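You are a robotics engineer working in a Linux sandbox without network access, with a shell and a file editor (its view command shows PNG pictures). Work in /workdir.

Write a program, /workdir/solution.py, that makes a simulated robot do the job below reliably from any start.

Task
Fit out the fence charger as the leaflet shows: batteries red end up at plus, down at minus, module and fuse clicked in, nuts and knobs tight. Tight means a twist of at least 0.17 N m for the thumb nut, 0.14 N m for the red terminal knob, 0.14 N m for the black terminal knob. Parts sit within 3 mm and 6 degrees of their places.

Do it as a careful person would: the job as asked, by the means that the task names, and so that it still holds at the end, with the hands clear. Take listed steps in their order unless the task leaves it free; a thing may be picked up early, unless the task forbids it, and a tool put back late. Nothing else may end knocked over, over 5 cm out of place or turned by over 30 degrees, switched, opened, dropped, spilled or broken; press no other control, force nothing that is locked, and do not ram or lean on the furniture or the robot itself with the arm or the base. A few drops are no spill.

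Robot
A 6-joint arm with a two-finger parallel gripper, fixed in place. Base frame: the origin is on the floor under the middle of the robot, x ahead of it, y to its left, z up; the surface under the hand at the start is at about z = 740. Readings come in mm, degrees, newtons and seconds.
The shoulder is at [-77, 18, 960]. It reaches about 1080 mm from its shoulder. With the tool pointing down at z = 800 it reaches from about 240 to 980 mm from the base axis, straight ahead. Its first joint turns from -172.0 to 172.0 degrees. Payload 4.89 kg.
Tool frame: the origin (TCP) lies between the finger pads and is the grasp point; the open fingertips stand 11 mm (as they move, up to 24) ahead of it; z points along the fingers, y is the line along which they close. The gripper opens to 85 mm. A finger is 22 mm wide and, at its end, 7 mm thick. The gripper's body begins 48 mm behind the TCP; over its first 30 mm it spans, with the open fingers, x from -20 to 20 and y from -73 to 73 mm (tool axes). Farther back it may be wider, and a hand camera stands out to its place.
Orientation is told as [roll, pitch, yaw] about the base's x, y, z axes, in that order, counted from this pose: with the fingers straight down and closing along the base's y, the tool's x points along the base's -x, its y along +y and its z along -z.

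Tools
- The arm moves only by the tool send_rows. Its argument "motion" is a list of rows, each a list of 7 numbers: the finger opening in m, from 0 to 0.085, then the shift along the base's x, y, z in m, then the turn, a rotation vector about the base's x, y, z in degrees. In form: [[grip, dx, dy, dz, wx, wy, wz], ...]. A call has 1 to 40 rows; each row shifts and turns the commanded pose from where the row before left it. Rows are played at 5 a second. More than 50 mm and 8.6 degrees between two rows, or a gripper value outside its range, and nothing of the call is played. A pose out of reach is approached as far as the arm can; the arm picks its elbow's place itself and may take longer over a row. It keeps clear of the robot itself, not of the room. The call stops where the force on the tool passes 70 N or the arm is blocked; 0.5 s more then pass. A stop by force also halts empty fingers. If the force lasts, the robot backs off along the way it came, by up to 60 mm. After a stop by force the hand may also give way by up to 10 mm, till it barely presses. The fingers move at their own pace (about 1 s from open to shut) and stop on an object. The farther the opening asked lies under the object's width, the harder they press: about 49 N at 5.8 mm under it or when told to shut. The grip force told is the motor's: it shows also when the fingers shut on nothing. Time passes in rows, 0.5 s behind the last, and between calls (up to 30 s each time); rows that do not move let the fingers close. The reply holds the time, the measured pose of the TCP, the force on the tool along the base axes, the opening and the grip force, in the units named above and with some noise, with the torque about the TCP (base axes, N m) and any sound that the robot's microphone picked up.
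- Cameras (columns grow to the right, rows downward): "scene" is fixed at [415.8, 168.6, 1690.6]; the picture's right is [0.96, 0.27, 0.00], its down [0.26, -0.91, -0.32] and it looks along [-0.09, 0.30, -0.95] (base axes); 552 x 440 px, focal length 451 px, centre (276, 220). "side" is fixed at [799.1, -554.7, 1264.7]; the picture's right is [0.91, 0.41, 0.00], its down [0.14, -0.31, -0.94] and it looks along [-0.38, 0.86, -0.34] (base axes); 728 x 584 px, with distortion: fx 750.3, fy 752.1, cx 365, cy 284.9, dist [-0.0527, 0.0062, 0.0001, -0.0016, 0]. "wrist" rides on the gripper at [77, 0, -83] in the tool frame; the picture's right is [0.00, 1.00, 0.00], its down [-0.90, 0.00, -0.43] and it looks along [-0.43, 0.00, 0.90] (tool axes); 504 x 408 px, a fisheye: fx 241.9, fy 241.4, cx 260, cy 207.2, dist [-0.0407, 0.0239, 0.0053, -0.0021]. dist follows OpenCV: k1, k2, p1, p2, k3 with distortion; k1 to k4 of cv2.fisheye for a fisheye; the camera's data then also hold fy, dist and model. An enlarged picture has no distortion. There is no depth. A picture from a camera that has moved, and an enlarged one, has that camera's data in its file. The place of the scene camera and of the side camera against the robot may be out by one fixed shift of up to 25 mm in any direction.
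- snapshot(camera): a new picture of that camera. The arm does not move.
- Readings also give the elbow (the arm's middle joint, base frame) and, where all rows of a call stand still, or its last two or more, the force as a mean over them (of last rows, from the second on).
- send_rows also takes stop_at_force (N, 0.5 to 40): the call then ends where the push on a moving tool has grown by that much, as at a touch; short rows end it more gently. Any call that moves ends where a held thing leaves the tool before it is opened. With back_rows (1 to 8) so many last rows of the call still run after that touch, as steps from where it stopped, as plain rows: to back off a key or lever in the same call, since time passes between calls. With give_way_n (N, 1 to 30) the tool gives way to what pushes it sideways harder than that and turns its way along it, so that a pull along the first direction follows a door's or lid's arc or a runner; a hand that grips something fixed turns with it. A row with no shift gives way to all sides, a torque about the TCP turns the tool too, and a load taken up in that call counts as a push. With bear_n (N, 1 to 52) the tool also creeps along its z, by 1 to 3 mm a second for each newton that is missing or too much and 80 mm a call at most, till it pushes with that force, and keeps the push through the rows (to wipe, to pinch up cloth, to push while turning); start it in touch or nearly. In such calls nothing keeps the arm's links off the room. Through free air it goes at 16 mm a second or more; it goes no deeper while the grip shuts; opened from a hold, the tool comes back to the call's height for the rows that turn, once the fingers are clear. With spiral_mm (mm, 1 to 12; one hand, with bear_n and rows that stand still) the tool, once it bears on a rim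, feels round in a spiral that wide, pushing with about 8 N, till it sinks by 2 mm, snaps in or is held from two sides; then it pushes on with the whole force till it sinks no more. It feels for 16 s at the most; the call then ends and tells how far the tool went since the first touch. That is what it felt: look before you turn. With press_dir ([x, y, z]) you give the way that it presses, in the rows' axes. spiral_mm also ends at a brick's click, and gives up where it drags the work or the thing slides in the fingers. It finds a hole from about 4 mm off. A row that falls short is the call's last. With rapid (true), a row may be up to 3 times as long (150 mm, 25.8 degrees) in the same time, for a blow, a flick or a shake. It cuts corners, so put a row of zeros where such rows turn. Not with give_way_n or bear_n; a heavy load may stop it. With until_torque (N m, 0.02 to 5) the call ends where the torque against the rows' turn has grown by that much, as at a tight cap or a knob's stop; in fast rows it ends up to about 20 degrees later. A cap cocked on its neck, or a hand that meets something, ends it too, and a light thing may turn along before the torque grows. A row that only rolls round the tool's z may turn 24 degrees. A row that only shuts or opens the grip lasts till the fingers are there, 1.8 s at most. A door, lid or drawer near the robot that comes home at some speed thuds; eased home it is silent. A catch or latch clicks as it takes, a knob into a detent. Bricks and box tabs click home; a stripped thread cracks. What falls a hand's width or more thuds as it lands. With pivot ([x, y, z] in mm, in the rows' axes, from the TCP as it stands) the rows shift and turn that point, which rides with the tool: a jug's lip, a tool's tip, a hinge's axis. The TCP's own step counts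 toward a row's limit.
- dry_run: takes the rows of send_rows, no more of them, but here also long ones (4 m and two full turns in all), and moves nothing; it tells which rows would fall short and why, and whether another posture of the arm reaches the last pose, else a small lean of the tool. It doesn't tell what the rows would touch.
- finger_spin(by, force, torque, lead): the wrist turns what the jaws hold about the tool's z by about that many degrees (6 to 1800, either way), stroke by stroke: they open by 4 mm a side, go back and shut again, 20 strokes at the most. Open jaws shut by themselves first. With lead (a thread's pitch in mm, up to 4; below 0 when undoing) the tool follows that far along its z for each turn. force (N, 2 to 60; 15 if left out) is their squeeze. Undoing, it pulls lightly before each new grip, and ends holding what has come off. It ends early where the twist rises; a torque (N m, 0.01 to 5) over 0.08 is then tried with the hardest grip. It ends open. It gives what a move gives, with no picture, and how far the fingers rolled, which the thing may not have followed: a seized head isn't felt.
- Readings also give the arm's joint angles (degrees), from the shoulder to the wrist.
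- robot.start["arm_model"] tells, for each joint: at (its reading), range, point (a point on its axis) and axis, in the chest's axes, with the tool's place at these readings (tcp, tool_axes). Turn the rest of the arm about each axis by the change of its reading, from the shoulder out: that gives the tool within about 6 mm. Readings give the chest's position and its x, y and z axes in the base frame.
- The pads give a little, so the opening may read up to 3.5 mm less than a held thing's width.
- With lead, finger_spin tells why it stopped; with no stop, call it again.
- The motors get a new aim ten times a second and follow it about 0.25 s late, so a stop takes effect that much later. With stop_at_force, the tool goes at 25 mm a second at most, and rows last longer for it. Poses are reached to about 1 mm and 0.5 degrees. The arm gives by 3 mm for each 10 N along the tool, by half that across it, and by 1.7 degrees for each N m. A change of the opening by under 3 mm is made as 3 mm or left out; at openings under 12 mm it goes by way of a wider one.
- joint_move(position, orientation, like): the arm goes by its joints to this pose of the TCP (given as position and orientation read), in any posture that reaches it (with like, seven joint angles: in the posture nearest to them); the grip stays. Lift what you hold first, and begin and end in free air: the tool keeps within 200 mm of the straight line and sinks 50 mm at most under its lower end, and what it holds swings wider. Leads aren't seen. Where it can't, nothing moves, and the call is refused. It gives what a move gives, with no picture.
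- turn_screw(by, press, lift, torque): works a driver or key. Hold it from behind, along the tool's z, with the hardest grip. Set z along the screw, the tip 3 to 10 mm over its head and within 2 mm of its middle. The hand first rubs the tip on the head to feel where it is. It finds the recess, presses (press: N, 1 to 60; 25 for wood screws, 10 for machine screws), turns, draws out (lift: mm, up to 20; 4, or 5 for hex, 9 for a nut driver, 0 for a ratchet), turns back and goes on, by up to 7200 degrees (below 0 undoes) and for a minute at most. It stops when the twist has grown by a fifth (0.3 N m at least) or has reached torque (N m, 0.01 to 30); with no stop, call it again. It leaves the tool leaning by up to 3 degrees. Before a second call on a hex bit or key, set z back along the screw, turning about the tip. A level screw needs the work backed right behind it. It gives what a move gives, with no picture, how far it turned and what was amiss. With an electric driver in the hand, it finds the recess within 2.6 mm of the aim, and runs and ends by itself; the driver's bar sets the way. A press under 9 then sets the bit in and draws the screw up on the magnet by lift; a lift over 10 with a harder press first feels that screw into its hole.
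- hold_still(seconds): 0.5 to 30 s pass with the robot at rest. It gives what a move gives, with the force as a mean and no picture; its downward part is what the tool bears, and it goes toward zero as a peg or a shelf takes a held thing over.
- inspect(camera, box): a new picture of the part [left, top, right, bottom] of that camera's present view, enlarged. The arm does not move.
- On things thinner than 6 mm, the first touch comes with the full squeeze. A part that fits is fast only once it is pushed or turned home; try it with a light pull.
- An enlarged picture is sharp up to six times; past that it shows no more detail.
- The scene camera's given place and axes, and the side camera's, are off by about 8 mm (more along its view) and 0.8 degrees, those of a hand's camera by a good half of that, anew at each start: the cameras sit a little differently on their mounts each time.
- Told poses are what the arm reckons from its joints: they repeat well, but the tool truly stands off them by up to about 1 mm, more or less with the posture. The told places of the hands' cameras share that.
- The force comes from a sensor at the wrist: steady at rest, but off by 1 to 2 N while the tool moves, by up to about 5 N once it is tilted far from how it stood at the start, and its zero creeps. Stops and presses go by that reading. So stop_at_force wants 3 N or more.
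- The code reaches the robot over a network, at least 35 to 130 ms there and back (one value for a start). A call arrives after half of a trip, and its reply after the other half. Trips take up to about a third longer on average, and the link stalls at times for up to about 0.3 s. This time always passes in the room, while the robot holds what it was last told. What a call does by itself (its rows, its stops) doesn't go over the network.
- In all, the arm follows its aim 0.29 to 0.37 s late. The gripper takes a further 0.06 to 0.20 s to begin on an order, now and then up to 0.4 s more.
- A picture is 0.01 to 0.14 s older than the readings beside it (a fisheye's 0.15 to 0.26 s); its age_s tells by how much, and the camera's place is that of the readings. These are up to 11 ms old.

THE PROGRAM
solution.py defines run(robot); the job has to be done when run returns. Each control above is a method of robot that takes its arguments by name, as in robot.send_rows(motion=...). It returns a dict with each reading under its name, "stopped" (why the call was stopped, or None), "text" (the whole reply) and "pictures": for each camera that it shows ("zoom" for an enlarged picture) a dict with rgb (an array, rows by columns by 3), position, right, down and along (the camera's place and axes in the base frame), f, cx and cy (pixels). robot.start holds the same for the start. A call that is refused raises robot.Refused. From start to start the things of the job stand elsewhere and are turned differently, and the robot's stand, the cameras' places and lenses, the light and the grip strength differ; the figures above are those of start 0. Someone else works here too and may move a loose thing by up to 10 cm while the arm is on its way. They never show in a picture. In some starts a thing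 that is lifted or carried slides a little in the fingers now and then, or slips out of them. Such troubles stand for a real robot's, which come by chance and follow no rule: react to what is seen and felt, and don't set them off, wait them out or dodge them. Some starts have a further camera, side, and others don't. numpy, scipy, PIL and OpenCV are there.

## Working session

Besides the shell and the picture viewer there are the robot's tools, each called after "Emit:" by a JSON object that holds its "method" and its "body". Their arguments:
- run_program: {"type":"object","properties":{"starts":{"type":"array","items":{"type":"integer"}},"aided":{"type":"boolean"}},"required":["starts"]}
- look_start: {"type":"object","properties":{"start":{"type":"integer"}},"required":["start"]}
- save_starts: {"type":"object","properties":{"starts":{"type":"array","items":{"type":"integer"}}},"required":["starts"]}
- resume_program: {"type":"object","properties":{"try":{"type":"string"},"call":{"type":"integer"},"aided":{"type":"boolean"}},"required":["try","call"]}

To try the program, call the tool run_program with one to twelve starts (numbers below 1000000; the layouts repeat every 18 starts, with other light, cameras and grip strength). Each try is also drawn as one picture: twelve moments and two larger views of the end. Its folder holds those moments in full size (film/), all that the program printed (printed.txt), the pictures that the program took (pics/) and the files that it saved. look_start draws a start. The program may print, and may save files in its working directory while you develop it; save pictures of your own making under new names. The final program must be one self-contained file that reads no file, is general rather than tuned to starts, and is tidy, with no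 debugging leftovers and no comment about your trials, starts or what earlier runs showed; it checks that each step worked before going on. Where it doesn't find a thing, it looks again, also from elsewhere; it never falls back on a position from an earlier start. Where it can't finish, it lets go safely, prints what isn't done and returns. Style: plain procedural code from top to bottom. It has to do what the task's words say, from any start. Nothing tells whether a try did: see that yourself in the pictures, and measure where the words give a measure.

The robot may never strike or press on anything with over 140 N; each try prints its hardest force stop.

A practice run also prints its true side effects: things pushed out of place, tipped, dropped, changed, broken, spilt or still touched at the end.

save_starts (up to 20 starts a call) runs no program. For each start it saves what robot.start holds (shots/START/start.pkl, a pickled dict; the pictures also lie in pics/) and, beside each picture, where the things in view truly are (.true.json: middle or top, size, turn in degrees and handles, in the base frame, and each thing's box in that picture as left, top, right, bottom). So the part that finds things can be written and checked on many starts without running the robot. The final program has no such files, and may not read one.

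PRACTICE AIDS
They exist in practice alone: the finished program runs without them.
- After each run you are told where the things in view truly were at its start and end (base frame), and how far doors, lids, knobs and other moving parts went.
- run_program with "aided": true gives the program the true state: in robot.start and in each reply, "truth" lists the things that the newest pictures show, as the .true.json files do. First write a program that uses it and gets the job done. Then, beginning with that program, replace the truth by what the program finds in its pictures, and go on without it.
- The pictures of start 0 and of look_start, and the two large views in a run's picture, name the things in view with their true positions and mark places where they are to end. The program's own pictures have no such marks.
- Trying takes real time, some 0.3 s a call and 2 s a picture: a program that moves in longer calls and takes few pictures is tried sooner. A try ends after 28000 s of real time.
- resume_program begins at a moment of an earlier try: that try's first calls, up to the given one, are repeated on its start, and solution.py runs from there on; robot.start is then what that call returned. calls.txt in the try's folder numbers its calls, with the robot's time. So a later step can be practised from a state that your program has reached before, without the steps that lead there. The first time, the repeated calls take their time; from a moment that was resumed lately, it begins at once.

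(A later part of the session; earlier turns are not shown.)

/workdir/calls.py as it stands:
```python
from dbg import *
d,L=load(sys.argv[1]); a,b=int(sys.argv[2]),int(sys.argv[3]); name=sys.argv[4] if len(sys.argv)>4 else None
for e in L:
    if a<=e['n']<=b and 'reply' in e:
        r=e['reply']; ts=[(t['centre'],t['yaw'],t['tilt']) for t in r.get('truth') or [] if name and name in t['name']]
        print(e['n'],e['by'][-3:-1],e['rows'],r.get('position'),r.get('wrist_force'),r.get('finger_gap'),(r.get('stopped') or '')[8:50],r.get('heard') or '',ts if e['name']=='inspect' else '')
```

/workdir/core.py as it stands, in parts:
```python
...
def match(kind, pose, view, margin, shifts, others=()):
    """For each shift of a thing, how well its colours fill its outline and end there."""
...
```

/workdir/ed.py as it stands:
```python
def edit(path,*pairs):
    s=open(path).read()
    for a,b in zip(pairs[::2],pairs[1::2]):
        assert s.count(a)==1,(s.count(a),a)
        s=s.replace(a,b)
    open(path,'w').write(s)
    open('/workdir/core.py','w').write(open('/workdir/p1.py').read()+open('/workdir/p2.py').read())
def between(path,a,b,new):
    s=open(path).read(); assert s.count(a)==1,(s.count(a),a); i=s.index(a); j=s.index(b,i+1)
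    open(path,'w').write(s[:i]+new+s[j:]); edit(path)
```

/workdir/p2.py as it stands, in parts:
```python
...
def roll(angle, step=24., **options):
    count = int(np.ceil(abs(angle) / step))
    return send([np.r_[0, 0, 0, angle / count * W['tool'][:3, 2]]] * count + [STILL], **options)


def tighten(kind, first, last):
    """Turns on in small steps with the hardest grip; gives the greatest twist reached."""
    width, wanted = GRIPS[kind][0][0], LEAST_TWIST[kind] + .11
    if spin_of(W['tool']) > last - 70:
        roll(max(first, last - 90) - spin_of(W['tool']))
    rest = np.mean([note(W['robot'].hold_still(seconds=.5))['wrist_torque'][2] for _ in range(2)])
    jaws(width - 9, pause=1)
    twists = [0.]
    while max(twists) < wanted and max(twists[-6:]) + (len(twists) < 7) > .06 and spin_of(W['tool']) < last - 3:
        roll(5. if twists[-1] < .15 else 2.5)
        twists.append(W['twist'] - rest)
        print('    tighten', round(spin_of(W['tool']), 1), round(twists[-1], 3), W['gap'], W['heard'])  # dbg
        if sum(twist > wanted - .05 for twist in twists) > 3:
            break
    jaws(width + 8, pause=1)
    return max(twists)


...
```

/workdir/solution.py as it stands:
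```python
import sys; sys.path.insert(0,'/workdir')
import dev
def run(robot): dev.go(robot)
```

```bash
cd /workdir && sed -n 330,605p p1.py
```

```text
def outline(kind, pose, view, others=()):
    """Points on a thing's outlines: places, pixels, outward normals, piece numbers, and which are in sight."""
    eye = eye_of(view)[:3, 3]
    own_eye = apply(inv(pose), eye)
    found = [np.zeros((0, 6))]
    for number, piece in enumerate(SHAPES[kind]):
        points = piece['points']
        if (own_eye[2] - points[0, 2]) * piece['face'] < 10 if piece['face'] else not piece['colour']:
            continue
        pixels = project(view, apply(pose, points))
        first = cv2.convexHull(pixels.astype(np.float32), returnPoints=False)[:, 0]
        second = np.roll(first, -1)
        side = pixels[second] - pixels[first]
        ends = np.r_[0, np.cumsum(norm(side, axis=1))]
        count = int(np.clip(ends[-1] / 5, 10, 90))
        k, share = np.divmod(np.interp((np.arange(count) + .5) / count * ends[-1], ends, np.arange(len(ends))), 1)
        k = k.astype(int)
        own = points[first[k]] + share[:, None] * (points[second[k]] - points[first[k]])
        hidden = np.zeros(count, bool)
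        for other in solids_of(kind):
            if other is not piece:  # there is no edge to see in front of a piece of the same colour
                blends = not piece['face'] and other['colour'] == piece['colour']
                hidden |= screened(own_eye, own + blends * (own - own_eye), other['planes'])
        normals = side[k, ::-1] * [1, -1] / norm(side[k], axis=1)[:, None]
        found.append(np.c_[apply(pose, own), normals, np.full(count, number)][~hidden])
    found = np.vstack(found)
    places = found[:, :3]
    pixels = project(view, places)
    seen = in_frame(view, pixels, 3)
    for planes in (*view['screens'], *others):
        seen &= ~screened(eye, places, planes)
    return places, pixels, found[:, 3:5], found[:, 5].astype(int), seen


def edge_offsets(view, pixels, normals, reach):
    """How far along each normal the clearest colour edge lies, and how strong it is."""
    s = np.arange(-reach - 1.5, reach + 1.6, .5)
    line = pixels[:, None] + s[:, None] * normals[:, None]
    along = (normals[:, ::-1] * [1, -1])[:, None]
    profile = sum(sample(view['rgb'], line + k * along) for k in (-1, 0, 1)) / 3
    strength = norm(profile[:, 4:] - profile[:, :-4], axis=2)
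    s = s[2:-2]
    rows = np.arange(len(pixels))
    k = (strength * np.exp(-.5 * (s / reach) ** 2))[:, 1:-1].argmax(1) + 1
    a, b, c = strength[rows, k - 1], strength[rows, k], strength[rows, k + 1]
    return s[k] + .5 * np.clip(.5 * (a - c) / np.minimum(a - 2 * b + c, -1e-6), -1, 1), b


def refine(kind, pose, views, freedoms, reach, others=(), calibrate=False):
    """Moves a thing along the given twists till its outlines lie on edges within reach (mm) in the views.

    A shorter twist is a stiffer freedom. Gives the pose and the share of the outline with an edge
    under it. With calibrate, the hand camera's seat on its mount is adjusted as well.
    """
    moved = np.zeros(len(freedoms) + 6 * calibrate)
    support = 0.
    for share in (1, 1, .6, .4, .25, .15, .15):
        rows = []
        for view in views:
            places, pixels, normals, _, seen = outline(kind, pose, view, others)
            if seen.sum() < 8:
                continue
            places, normals, eye = places[seen], normals[seen], eye_of(view)
            c = apply(inv(eye), places)
            scales = view['f'] / c[:, 2]
            span = max(2.5, share * reach * np.median(scales))
            offsets, strength = edge_offsets(view, pixels[seen], normals, span)
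            own = scales[:, None] * np.c_[normals, -(normals * c[:, :2]).sum(1) / c[:, 2]]
            world = own @ eye[:3, :3].T
            slope = np.c_[world, np.radians(np.cross(places - pose[:3, 3], world))] @ freedoms.T
            if calibrate:
                slope = np.c_[slope, -own, -np.radians(np.cross(c, own))]
            rows.append((slope, offsets, np.clip((strength - 6) / 25, 0, 1), scales, np.full(len(c), span)))
        if not rows:
            return pose, 0.
        slope, miss, weight, scales, spans = map(np.concatenate, zip(*rows))
        step = np.zeros(len(moved))
        for tolerance in (1., .5, .25, .25):
            w = weight / (1 + ((miss - slope @ step) / np.maximum(.5, tolerance * spans)) ** 2)
            step = np.linalg.solve(slope.T @ (w[:, None] * slope) + .05 * np.eye(len(step)),
                                   slope.T @ (w * miss) - .05 * moved)
        moved += step
        pose = nudged(pose, step[:len(freedoms)] @ freedoms)
        if calibrate:
            W['mount'] = W['mount'] @ shift(step[-6:-3]) @ turn(step[-3:])
        support = np.mean((abs(miss - slope @ step) < np.maximum(1.2, .3 * scales)) & (weight > .3))
    return pose, support


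def match(kind, pose, view, margin, shifts, others=()):
    """For each shift of a thing, how well its colours fill its outline and end there."""
    places, _, normals, numbers, seen = outline(kind, pose, view, others)
    total, count = np.zeros(len(shifts)), 0
    for number, piece in enumerate(SHAPES[kind]):
        use = (numbers == number) & seen
        if piece['colour'] and use.any():
            pixels = project(view, places[use] + shifts[:, None])
            across = normals[use] * max(1.5, margin * scale_at(view, places[use].mean(0)))
            inner, outer = pixels - across, pixels + across
            likeness = colour_map(view, piece['colour'])
            contrast = np.clip(norm(sample(view['rgb'], inner) - sample(view['rgb'], outer), axis=2) / 40, 0, 1)
            total += (contrast * (.25 + .75 * sample(likeness, inner)) * (1 - .7 * sample(likeness, outer))).sum(1)
            count += use.sum()
    return total / max(count, 1) * min(1, seen.sum() / (.6 * len(seen) + 1))


def best_match(kind, poses, view, reach, others=(), margin=None, plane=UPRIGHT, freedoms=ON_TABLE):
    """The best of these poses, each tried within reach in the plane and then fitted, and its score."""
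    margin = margin or np.clip(size_of(kind) / 14, 1.8, 7)
    shifts = level_grid(np.zeros(3), margin * np.ceil(reach / margin), margin).reshape(-1, 3) @ plane[:3, :3].T
    scores = np.array([match(kind, pose, view, margin, shifts, others) for pose in poses])
    i, k = np.unravel_index(scores.argmax(), scores.shape)
    starts = [shift(shifts[k]) @ poses[i]] + list(poses) * int(len(poses) == 1 and shifts[k].any())
    if scores[i, k] < .15:
        return starts[0], 0.
    fits = [refine(kind, pose, [view], freedoms, 1.2 * margin, others) for pose in starts]
    return max(((pose, np.sqrt(support * match(kind, pose, view, 1.8, np.zeros((1, 3)), others)[0]))
                for pose, support in fits), key=lambda fit: fit[1])


def right_way_up(kind, pose, view):
    """False if a knob shows a hole in what should be its top, or none in what should be its bottom."""
    eye = apply(inv(pose), eye_of(view)[:3, 3])
    if 'knob' not in kind or abs(eye[2]) < .7 * norm(eye):
        return True
    rings = apply(pose, [lathe([(radius, length_of(kind) * (eye[2] > 0))]) for radius in (1.2, 6.2)])
    inner, outer = np.median(sample(view['rgb'], project(view, rings)).sum(2), axis=1)
    return (inner < .6 * outer) == (eye[2] < 0)


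def identify(kind, view, pixel, level, others):
    """The likeliest pose of a thing that rests on this level and is seen about this pixel, and its score."""
    results = []
    for rank, (orientation, height, period) in enumerate(RESTS[kind]):
        rest = raised(orientation, level + height)
        middle = middle_of(kind, rest)
        place = on_level(view, pixel, middle[2])
        poses = [shift(place) @ turn(yaw * Z) @ shift(-middle) @ rest for yaw in range(0, max(period, 1), 12)]
        pose, score = best_match(kind, poses, view, .35 * PATCHES[kind][1] + 3, others)
        results.append((pose, score - .012 * rank - .15 * (not right_way_up(kind, pose, view))))
    return max(results, key=lambda result: result[1])


def possible(kind, pose):
    """False if a loose part in this pose would reach into the table or the case, or is the cover on its handle."""
    bodies, case = corners_at([(kind, pose)]), planes_at([('case', W['case'])])[0]
    sunk = max(W['table'] - np.vstack(bodies)[:, 2].min(), -(bodies[0] @ case[:, :3].T + case[:, 3]).max(1).min())
    return sunk < 3.5 and (kind != 'cover' or pose[2, 2] > .5)


def fit_freely(kind, guess, views, others):
    """The pose in which a thing near the guessed one, lying any way up, best explains the views, and its score."""
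    place, margin = middle_of(kind, guess), np.clip(size_of(kind) / 14, 2.5, 7)
    cube = np.array(list(itertools.product(range(-10, 11), repeat=3)))
    votes = 1.
    for view in views:
        likeness = colour_map(view, PATCHES[kind][0])
        likeness = cv2.GaussianBlur(likeness, (0, 0), PATCHES[kind][1] * scale_at(view, place) / 4)
        votes = votes * sample(likeness, project(view, place + 3 * cube[None]))[0]
    middle = place + 3 * cube[votes.argmax()]
    tumbled = [turn(v) for v in Rotation.random(250 if kind in ROUND else 800, 0).as_rotvec(degrees=True)]
    resting = [[turn(yaw * Z) @ rest for yaw in range(0, max(period, 1), 12)] for rest, _, period in RESTS[kind]]
    groups = [[shift(middle) @ orientation @ shift(-middle_of(kind, UPRIGHT)) for orientation in orientations]
              for orientations in [tumbled] + resting]
    level = np.vstack(corners_at([(kind, guess)]))[:, 2].min()
    for pose in [guess] + [identify(kind, view, project(view, place), level, others)[0] for view in views]:
        groups.append([raised(pose, height) for height in range(0, 30, 4)])
    shifts = margin * cube[(abs(cube) < [2, 2, 3]).all(1)]
    results = []
    for poses in groups:
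        scores = np.array([sum(match(kind, pose, view, margin, shifts, others) for view in views) for pose in poses])
        for i in np.argsort(-scores.max(1))[:10 if poses is groups[0] else 2]:
            pose = shift(shifts[scores[i].argmax()]) @ poses[i]
            for reach in (1.6 * margin, 2.5):
                pose, support = refine(kind, pose, views, FREE, reach, others)
            colours = np.mean([match(kind, pose, view, 1.8, np.zeros((1, 3)), others) for view in views])
            doubts = np.mean([not right_way_up(kind, pose, view) for view in views])
            results.append((pose, np.sqrt(support * colours) * possible(kind, pose) - .25 * doubts))
    return max(results, key=lambda result: result[1])


def table_mask(view):
    wood = cv2.morphologyEx(np.uint8(colour_map(view, 'wood') > .5), cv2.MORPH_OPEN, np.ones((9, 9), np.uint8))
    mask = np.zeros_like(wood)
    if wood.any():
        cv2.fillConvexPoly(mask, cv2.convexHull(cv2.findNonZero(wood)), 1)
    return mask > 0


def patches(view, kind, allowed):
    """The pixels at which patches of the kind's colour stand out, clearest first."""
    colour, width = PATCHES[kind]
    scale = scale_at(view, on_level(view, frame_of(view) / 2, W['table']))
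    size = max(3, int(width * scale))
    likeness = colour_map(view, colour) * allowed
    share = cv2.blur(likeness, (size, size)) - .8 * cv2.blur(likeness, (3 * size, 3 * size))
    share = cv2.GaussianBlur(share, (0, 0), size / 6)
    found = []
    while len(found) < 8 and share.max() > .15:
        row, column = np.unravel_index(share.argmax(), share.shape)
        found.append(np.array([column, row], float))
        cv2.circle(share, (int(column), int(row)), int(1.25 * max(size, 20 * scale)), 0, -1)
    return found


def things_in(view):
    """The loose things in a view, and a mask of the table that it shows."""
    fixed = [('case', W['case']), ('leaflet', W['leaflet'])] + fitted_parts()
    shown = table_mask(view) & ~covered(view, view['hand'] + corners_at(fixed))
    allowed = shown.copy()
    things = []
    for kind in PATCHES:
        for pixel in patches(view, kind, allowed):
            if not allowed[int(pixel[1]), int(pixel[0])]:
                continue
            before = [(t['kind'], t['pose']) for t in things if t['kind'] != kind]
            pose, score = identify(kind, view, pixel, W['table'], planes_at(fixed[:1] + before))
            if score > LEAST_SCORE[kind] - .15 * (kind == W['astray']):
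                things.append(dict(kind=kind, pose=pose, score=score))
                if score > .65:
                    allowed &= ~covered(view, corners_at([(kind, pose)]))
    return things, shown


def green_patch(view):
    """Middle, heading and area of the largest green patch at the height of the case's top."""
    grid = level_grid(on_level(view, frame_of(view) / 2, W['table'] + CASE_HEIGHT), 750, 3.)
    pixels = project(view, grid)
    green = np.uint8((sample(colour_map(view, 'green'), pixels) > .4) & in_frame(view, pixels))
    green = cv2.morphologyEx(green, cv2.MORPH_CLOSE, np.ones((3, 3), np.uint8))
    rims = cv2.findContours(green, cv2.RETR_EXTERNAL, cv2.CHAIN_APPROX_SIMPLE)[0]
    if not rims:
        return None, 0., 0.
    rim = max(rims, key=cv2.contourArea)
    (x, y), (a, b), angle = cv2.minAreaRect(rim)
    return grid[0, 0] + [3 * x, 3 * y, 0], angle + 90 * (b > a), 9 * cv2.contourArea(rim)


def case_in(view):
    middle, yaw, area = green_patch(view)
    if area < 12000:
        return None, 0.
    results = []
    for flip in (0, 180):
        poses = [shift(middle) @ turn((yaw + flip + extra) * Z) for extra in range(-9, 10, 3)]
        pose = best_match('case', poses, view, 24, margin=4.)[0]
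        results.append(refine('case', pose, [view], UPRIGHT_MOVES, 4.))
    return max(results, key=lambda result: result[1])


def reconcile(views):
    """Finds the case in each view by itself, and seats the hand camera so that the views agree; gives the case."""
    corners, poses = block(300, 124, 0, 0), [W['case'] @ turn(yaw * Z) for yaw in (-3, 0, 3)]
    seen = [project(view, apply(best_match('case', poses, view, 44, margin=4.)[0], corners)) for view in views]

    def misses(x):
        W['mount'] = shift(x[:3]) @ turn(x[3:6])
        places = apply(nudged(W['case'], x[6:] @ UPRIGHT_MOVES), corners)
        return np.r_[np.ravel([project(view, places) for view in views]) - np.ravel(seen), x[:3] / 2, x[3:6] * 4]

    x = least_squares(misses, np.zeros(10), loss='soft_l1', f_scale=4.).x
    W['mount'] = shift(x[:3]) @ turn(x[3:6])
    return nudged(W['case'], x[6:] @ UPRIGHT_MOVES)


def plus_bores(view, case):
    """Which bores are marked with a red plus; None unless all six signs are plain."""
    rings = np.array([lathe([(5.2, 0)], *xy) for xy in SIGNS])
    pixels = project(view, apply(case, rings))
    r, g, b = sample(view['rgb'], pixels).mean(1).T + 6
    redness = np.log(r / g)
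    if in_frame(view, pixels).all() and ((redness > .4) | (abs(redness) < .25)).all():
        return list(redness > .4)
    return None
```

```bash
cd /workdir && python - <<'EOF'
import glob,re,numpy as np
rows=[]
for f in sorted(glob.glob('runs/0[12]*/log.txt')):
    prev=None; seq=[]
    for line in open(f):
        m=re.match(r'\d+ \d+s +tighten (\S+) (\S+) (\S+)',line)
        if m: seq.append([float(x) for x in m.groups()])
        elif seq:
            k=re.search(r'screwed ([a-z ]+) \d',line)
            s=np.array(seq); seq=[]
            if s[:,1].max()>.44: print(f[5:17],k and k[1],' '.join(f'{a:.0f}:{b:.2f}/{c:.1f}' for a,b,c in s[-6:]))
            rows.append((len(s),s[:,1].max()))
r=np.array(rows); print(len(r),np.percentile(r[:,0],[50,90,99,100]),np.percentile(r[:,1],[0,5,50,90,99,100]))
EOF
grep -il "crack" runs/*/log.txt runs/*/printed.txt | head
```

```text
010_start8/l red knob 70:0.25/25.3 73:0.24/25.3 76:0.25/25.3 78:0.55/25.3
010_start8/l black knob 73:0.20/25.3 76:0.20/25.3 78:0.21/25.3 81:0.23/25.3 83:0.24/25.3 85:0.57/25.3
013_start12/ red knob 73:0.20/24.8 76:0.18/24.8 78:0.16/24.8 81:0.23/24.8 83:0.23/24.8 85:0.55/24.8
013_start38/ black knob 71:0.23/25.2 73:0.21/25.2 76:0.23/25.2 78:0.52/24.9
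019_start230 red knob 71:0.19/24.9 73:0.19/24.9 75:0.20/24.9 78:0.20/24.9 80:0.23/24.9 82:0.67/24.9
019_start230 black knob 71:0.20/25.2 73:0.21/25.2 76:0.23/25.2 78:0.19/25.2 81:0.18/25.2 83:0.48/25.2
019_start232 black knob 83:0.19/25.2 86:0.21/25.2 88:0.21/25.2 91:0.19/25.2 93:0.23/25.2 95:0.49/25.2
020_start252 red knob 74:0.17/24.9 76:0.17/24.9 78:0.23/24.9 81:0.20/24.9 83:0.20/24.9 86:0.48/24.9
020_start253 red knob 76:0.12/24.8 81:0.20/24.8 83:0.20/24.8 86:0.14/24.8 91:0.18/24.8 93:0.46/24.8
020_start254 red knob 71:0.16/25.2 73:0.19/25.2 76:0.15/25.2 78:0.22/25.2 80:0.23/25.2 83:0.52/25.2
020_start257 black knob 70:0.18/25.2 73:0.16/25.2 75:0.16/25.2 78:0.22/25.2 80:0.17/25.2 82:0.46/25.2
020_start259 black knob 71:0.17/24.8 73:0.16/24.8 76:0.23/24.8 78:0.20/24.8 81:0.17/24.8 83:0.60/24.8
020_start260 black knob 73:0.18/25.2 75:0.21/25.2 78:0.20/25.2 80:0.17/25.2 83:0.20/25.2 85:0.48/25.2
020_start262 red knob 81:0.20/25.2 83:0.20/25.2 86:0.23/25.2 88:0.18/25.2 91:0.23/25.2 93:0.59/25.2
021_start267 red knob 71:0.20/24.7 73:0.53/24.7
021_start268 black knob 73:0.17/25.2 76:0.17/25.2 78:0.17/25.2 81:0.18/25.2 83:0.17/25.2 86:0.46/25.2
185 [ 5.    8.   11.16 13.  ] [0.215  0.231  0.3    0.403  0.5958 0.67  ]
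```

```bash
cd /workdir && python - <<'EOF'
from ed import *
edit('p2.py',"roll(5. if twists[-1] < .15 else 2.5)","roll(4. if max(twists[-3:]) < .14 else 1.5)",
"max(twists[-6:]) + (len(twists) < 7) > .06","max(twists[-8:]) + (len(twists) < 9) > .06",
"if sum(twist > wanted - .05 for twist in twists) > 3:","if sum(twist > wanted - .05 for twist in twists) > 4:")
EOF
sed -n '/^107/,$p' runs/021_start276/log.txt | head -0; awk '$1>=215 && $1<=335' runs/021_start276/log.txt | grep -v "stroke\|tighten " | cut -c1-170; python calls.py 021_start276 228 262 nut | cut -c1-260
```

```text
217 380s   try 0 in by 18.7 True force [-0.6  0.2  1.4] off [0.1 0.7] 
220 383s   seen cover height 0.4 score 0.89
220 383s fitted cover
220 383s == fit ('nut',)
222 386s nut at [321. 186. 749.] 0.92 grip 24 40 0.0 lean 0 rest False
224 390s   close look [-0.5  0.2  0.   0.   0.  -2. ] 0.86
228 397s   gripped nut gap 22.3 force [-0.1  0.6  0.7] touched False
231 402s Trying again: the nut slipped out of the fingers.
234 406s   case [ 0.47  0.58 -0.17  0.    0.    0.03] 0.84
244 426s   examined nut [440.5 256.3 748.6] [-0.01 -0.01  1.  ] 0.85 was [440.4 256.1 749. ] [0. 0. 1.] 0.9
244 426s nut at [440. 256. 749.] 0.85 grip 24 40 0.1 lean 0 rest False
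246 439s   close look [6.4 6.5 0.  0.  0.  1.2] 0.18
246 439s Trying again: the nut is no longer where it was.
249 443s   case [-0.05 -0.29  0.13  0.    0.    0.02] 0.86
259 461s   examined nut [469.4 184.2 748.3] [0.02 0.01 1.  ] 0.81 was [469.5 184.4 749. ] [0. 0. 1.] 0.86
259 461s nut at [469. 184. 748.] 0.81 grip 24 40 0.1 lean 0 rest False
261 476s   close look [ 0.4  0.2  0.  -0.  -0.   3.3] 0.85
270 489s   gripped nut gap 23.7 force [-0.3  1.3  0.4] touched False
274 494s   case [-0.76  0.5   0.26  0.    0.   -0.01] 1.0
275 494s   hold [ 0.8 -0.  -0.2] [ 0. -0.  0.] 0.77 [0]
279 501s   try 0 in by 8.9 True force [0.1 0.3 0.3] off [0.3 0.3] 
318 585s   screwed nut 2169
318 585s The nut is tightened to 0.28 N m.
320 587s   seen nut height -0.2 score 0.91
320 587s fitted nut
320 587s == fit ('nut',)
328 600s   examined nut [486.3 294.8 748.3] [0.   0.01 1.  ] 0.79 was [486.4 294.7 749. ] [0. 0. 1.] 0.84
328 600s nut at [486. 295. 748.] 0.79 grip 24 40 0.0 lean 0 rest False
330 614s   close look [ 0.  -0.   0.   0.   0.   2.7] 0.86
228 ['pick_up', 'jaws'] 3 [321.0, 185.9, 766.3] [-7.1, -0.4, 17.1] 22.3   
229 ['fetch', 'pick_up'] 3 [320.2, 186.1, 775.2] [0.2, 0.4, -0.7] 22.3   
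230 ['fetch', 'pick_up'] 4 [320.1, 186.0, 823.3] [0.1, 0.6, -0.7] 22.3   
231 ['line_up', 'travel'] 15 [517.0, 184.5, 874.9] [0.1, 0.3, -0.1] 14.7 in row 9: the held thing left the tool; th thud 
232 ['withdraw', 'move'] 5 [516.8, 184.5, 929.4] [0.3, 0.5, -0.4] 14.7   
233 ['look_at', 'travel'] 7 [604.4, 198.1, 1075.9] [0.0, 1.0, 0.1] 85.1   
234 ['refind_case', 'look_at'] 0 None None None   [([468.0, 184.0, 747.0], -58.0, 0), ([439.0, 256.0, 747.0], 129.0, 0)]
235 ['look_at', 'travel'] 5 [490.1, 179.8, 1105.2] [0.4, 0.7, 0.5] 85.1   
236 ['survey', 'look_at'] 0 None None None   [([468.0, 184.0, 747.0], -58.0, 0), ([439.0, 256.0, 747.0], 129.0, 0)]
237 ['look_at', 'travel'] 9 [445.3, 265.4, 948.5] [0.0, 0.4, 0.7] 85.1   
238 ['confirmed', 'look_at'] 0 None None None   [([468.0, 184.0, 747.0], -58.0, 0), ([439.0, 256.0, 747.0], 129.0, 0)]
239 ['look_at', 'travel'] 17 [431.2, 271.8, 891.2] [-0.7, 0.3, 0.1] 85.1   
240 ['examine', 'look_at'] 0 None None None   [([468.0, 184.0, 747.0], -58.0, 0), ([439.0, 256.0, 747.0], 129.0, 0)]
241 ['look_at', 'travel'] 22 [445.0, 237.4, 891.3] [0.9, 0.5, 1.2] 85.1   
242 ['examine', 'look_at'] 0 None None None   [([468.0, 184.0, 747.0], -58.0, 0), ([439.0, 256.0, 747.0], 129.0, 0)]
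243 ['look_at', 'travel'] 12 [450.9, 260.5, 891.8] [0.3, 0.7, 0.5] 85.1   
244 ['examine', 'look_at'] 0 None None None   [([468.0, 184.0, 747.0], -58.0, 0), ([439.0, 256.0, 747.0], 129.0, 0)]
245 ['pick_up', 'travel'] 4 [439.8, 257.1, 820.1] [0.2, 0.7, 0.8] 40.5   
246 ['fetch', 'pick_up'] 0 None None None   [([468.0, 184.0, 747.0], -58.0, 0), ([482.0, 292.0, 747.0], 132.0, 0)]
247 ['withdraw', 'move'] 5 [440.7, 256.6, 875.2] [0.1, 0.6, -0.3] 40.5   
248 ['look_at', 'travel'] 9 [605.2, 199.5, 1075.7] [-0.1, 0.3, 0.3] 84.9   
249 ['refind_case', 'look_at'] 0 None None None   [([468.0, 184.0, 747.0], -58.0, 0), ([485.0, 295.0, 747.0], 131.0, 0)]
250 ['look_at', 'travel'] 7 [414.3, 246.6, 1105.0] [-0.2, 0.4, 0.0] 84.9   
251 ['survey', 'look_at'] 0 None None None   [([468.0, 184.0, 747.0], -58.0, 0), ([485.0, 295.0, 747.0], 131.0, 0)]
252 ['look_at', 'travel'] 9 [479.0, 179.1, 949.1] [-0.2, 0.3, 0.2] 84.9   
253 ['confirmed', 'look_at'] 0 None None None   [([468.0, 184.0, 747.0], -58.0, 0), ([485.0, 295.0, 747.0], 131.0, 0)]
254 ['look_at', 'travel'] 8 [462.5, 201.2, 890.7] [-0.9, 0.6, -0.1] 84.9   
255 ['examine', 'look_at'] 0 None None None   [([468.0, 184.0, 747.0], -58.0, 0), ([485.0, 295.0, 747.0], 131.0, 0)]
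256 ['look_at', 'travel'] 22 [470.1, 167.3, 890.7] [1.1, 0.7, 1.0] 84.9   
257 ['examine', 'look_at'] 0 None None None   [([468.0, 184.0, 747.0], -58.0, 0), ([485.0, 295.0, 747.0], 131.0, 0)]
258 ['look_at', 'travel'] 12 [481.6, 187.3, 891.8] [-0.1, 0.3, -0.1] 84.9   
259 ['examine', 'look_at'] 0 None None None   [([468.0, 184.0, 747.0], -58.0, 0), ([485.0, 295.0, 747.0], 131.0, 0)]
260 ['pick_up', 'travel'] 4 [468.8, 184.1, 820.6] [0.1, 1.1, 0.4] 40.0   
261 ['fetch', 'pick_up'] 0 None None None   [([468.0, 184.0, 747.0], -58.0, 0), ([485.0, 295.0, 747.0], 131.0, 0)]
262 ['settle', 'move'] 2 [469.9, 184.4, 801.9] [-0.4, 1.1, 0.3] 40.0   
```

```bash
cd /workdir && cat chaos_stub.py && cp chaos_stub.py solution.py
```

```text
import sys; sys.path.insert(0,'/workdir')
import dev, core
def run(robot):
    dev.CHAOS.update({'battery':1,'cover':1,'nut':2,'module':1,'fuse':1,'red knob':1,'black knob':1})
    dev.go(robot)
```

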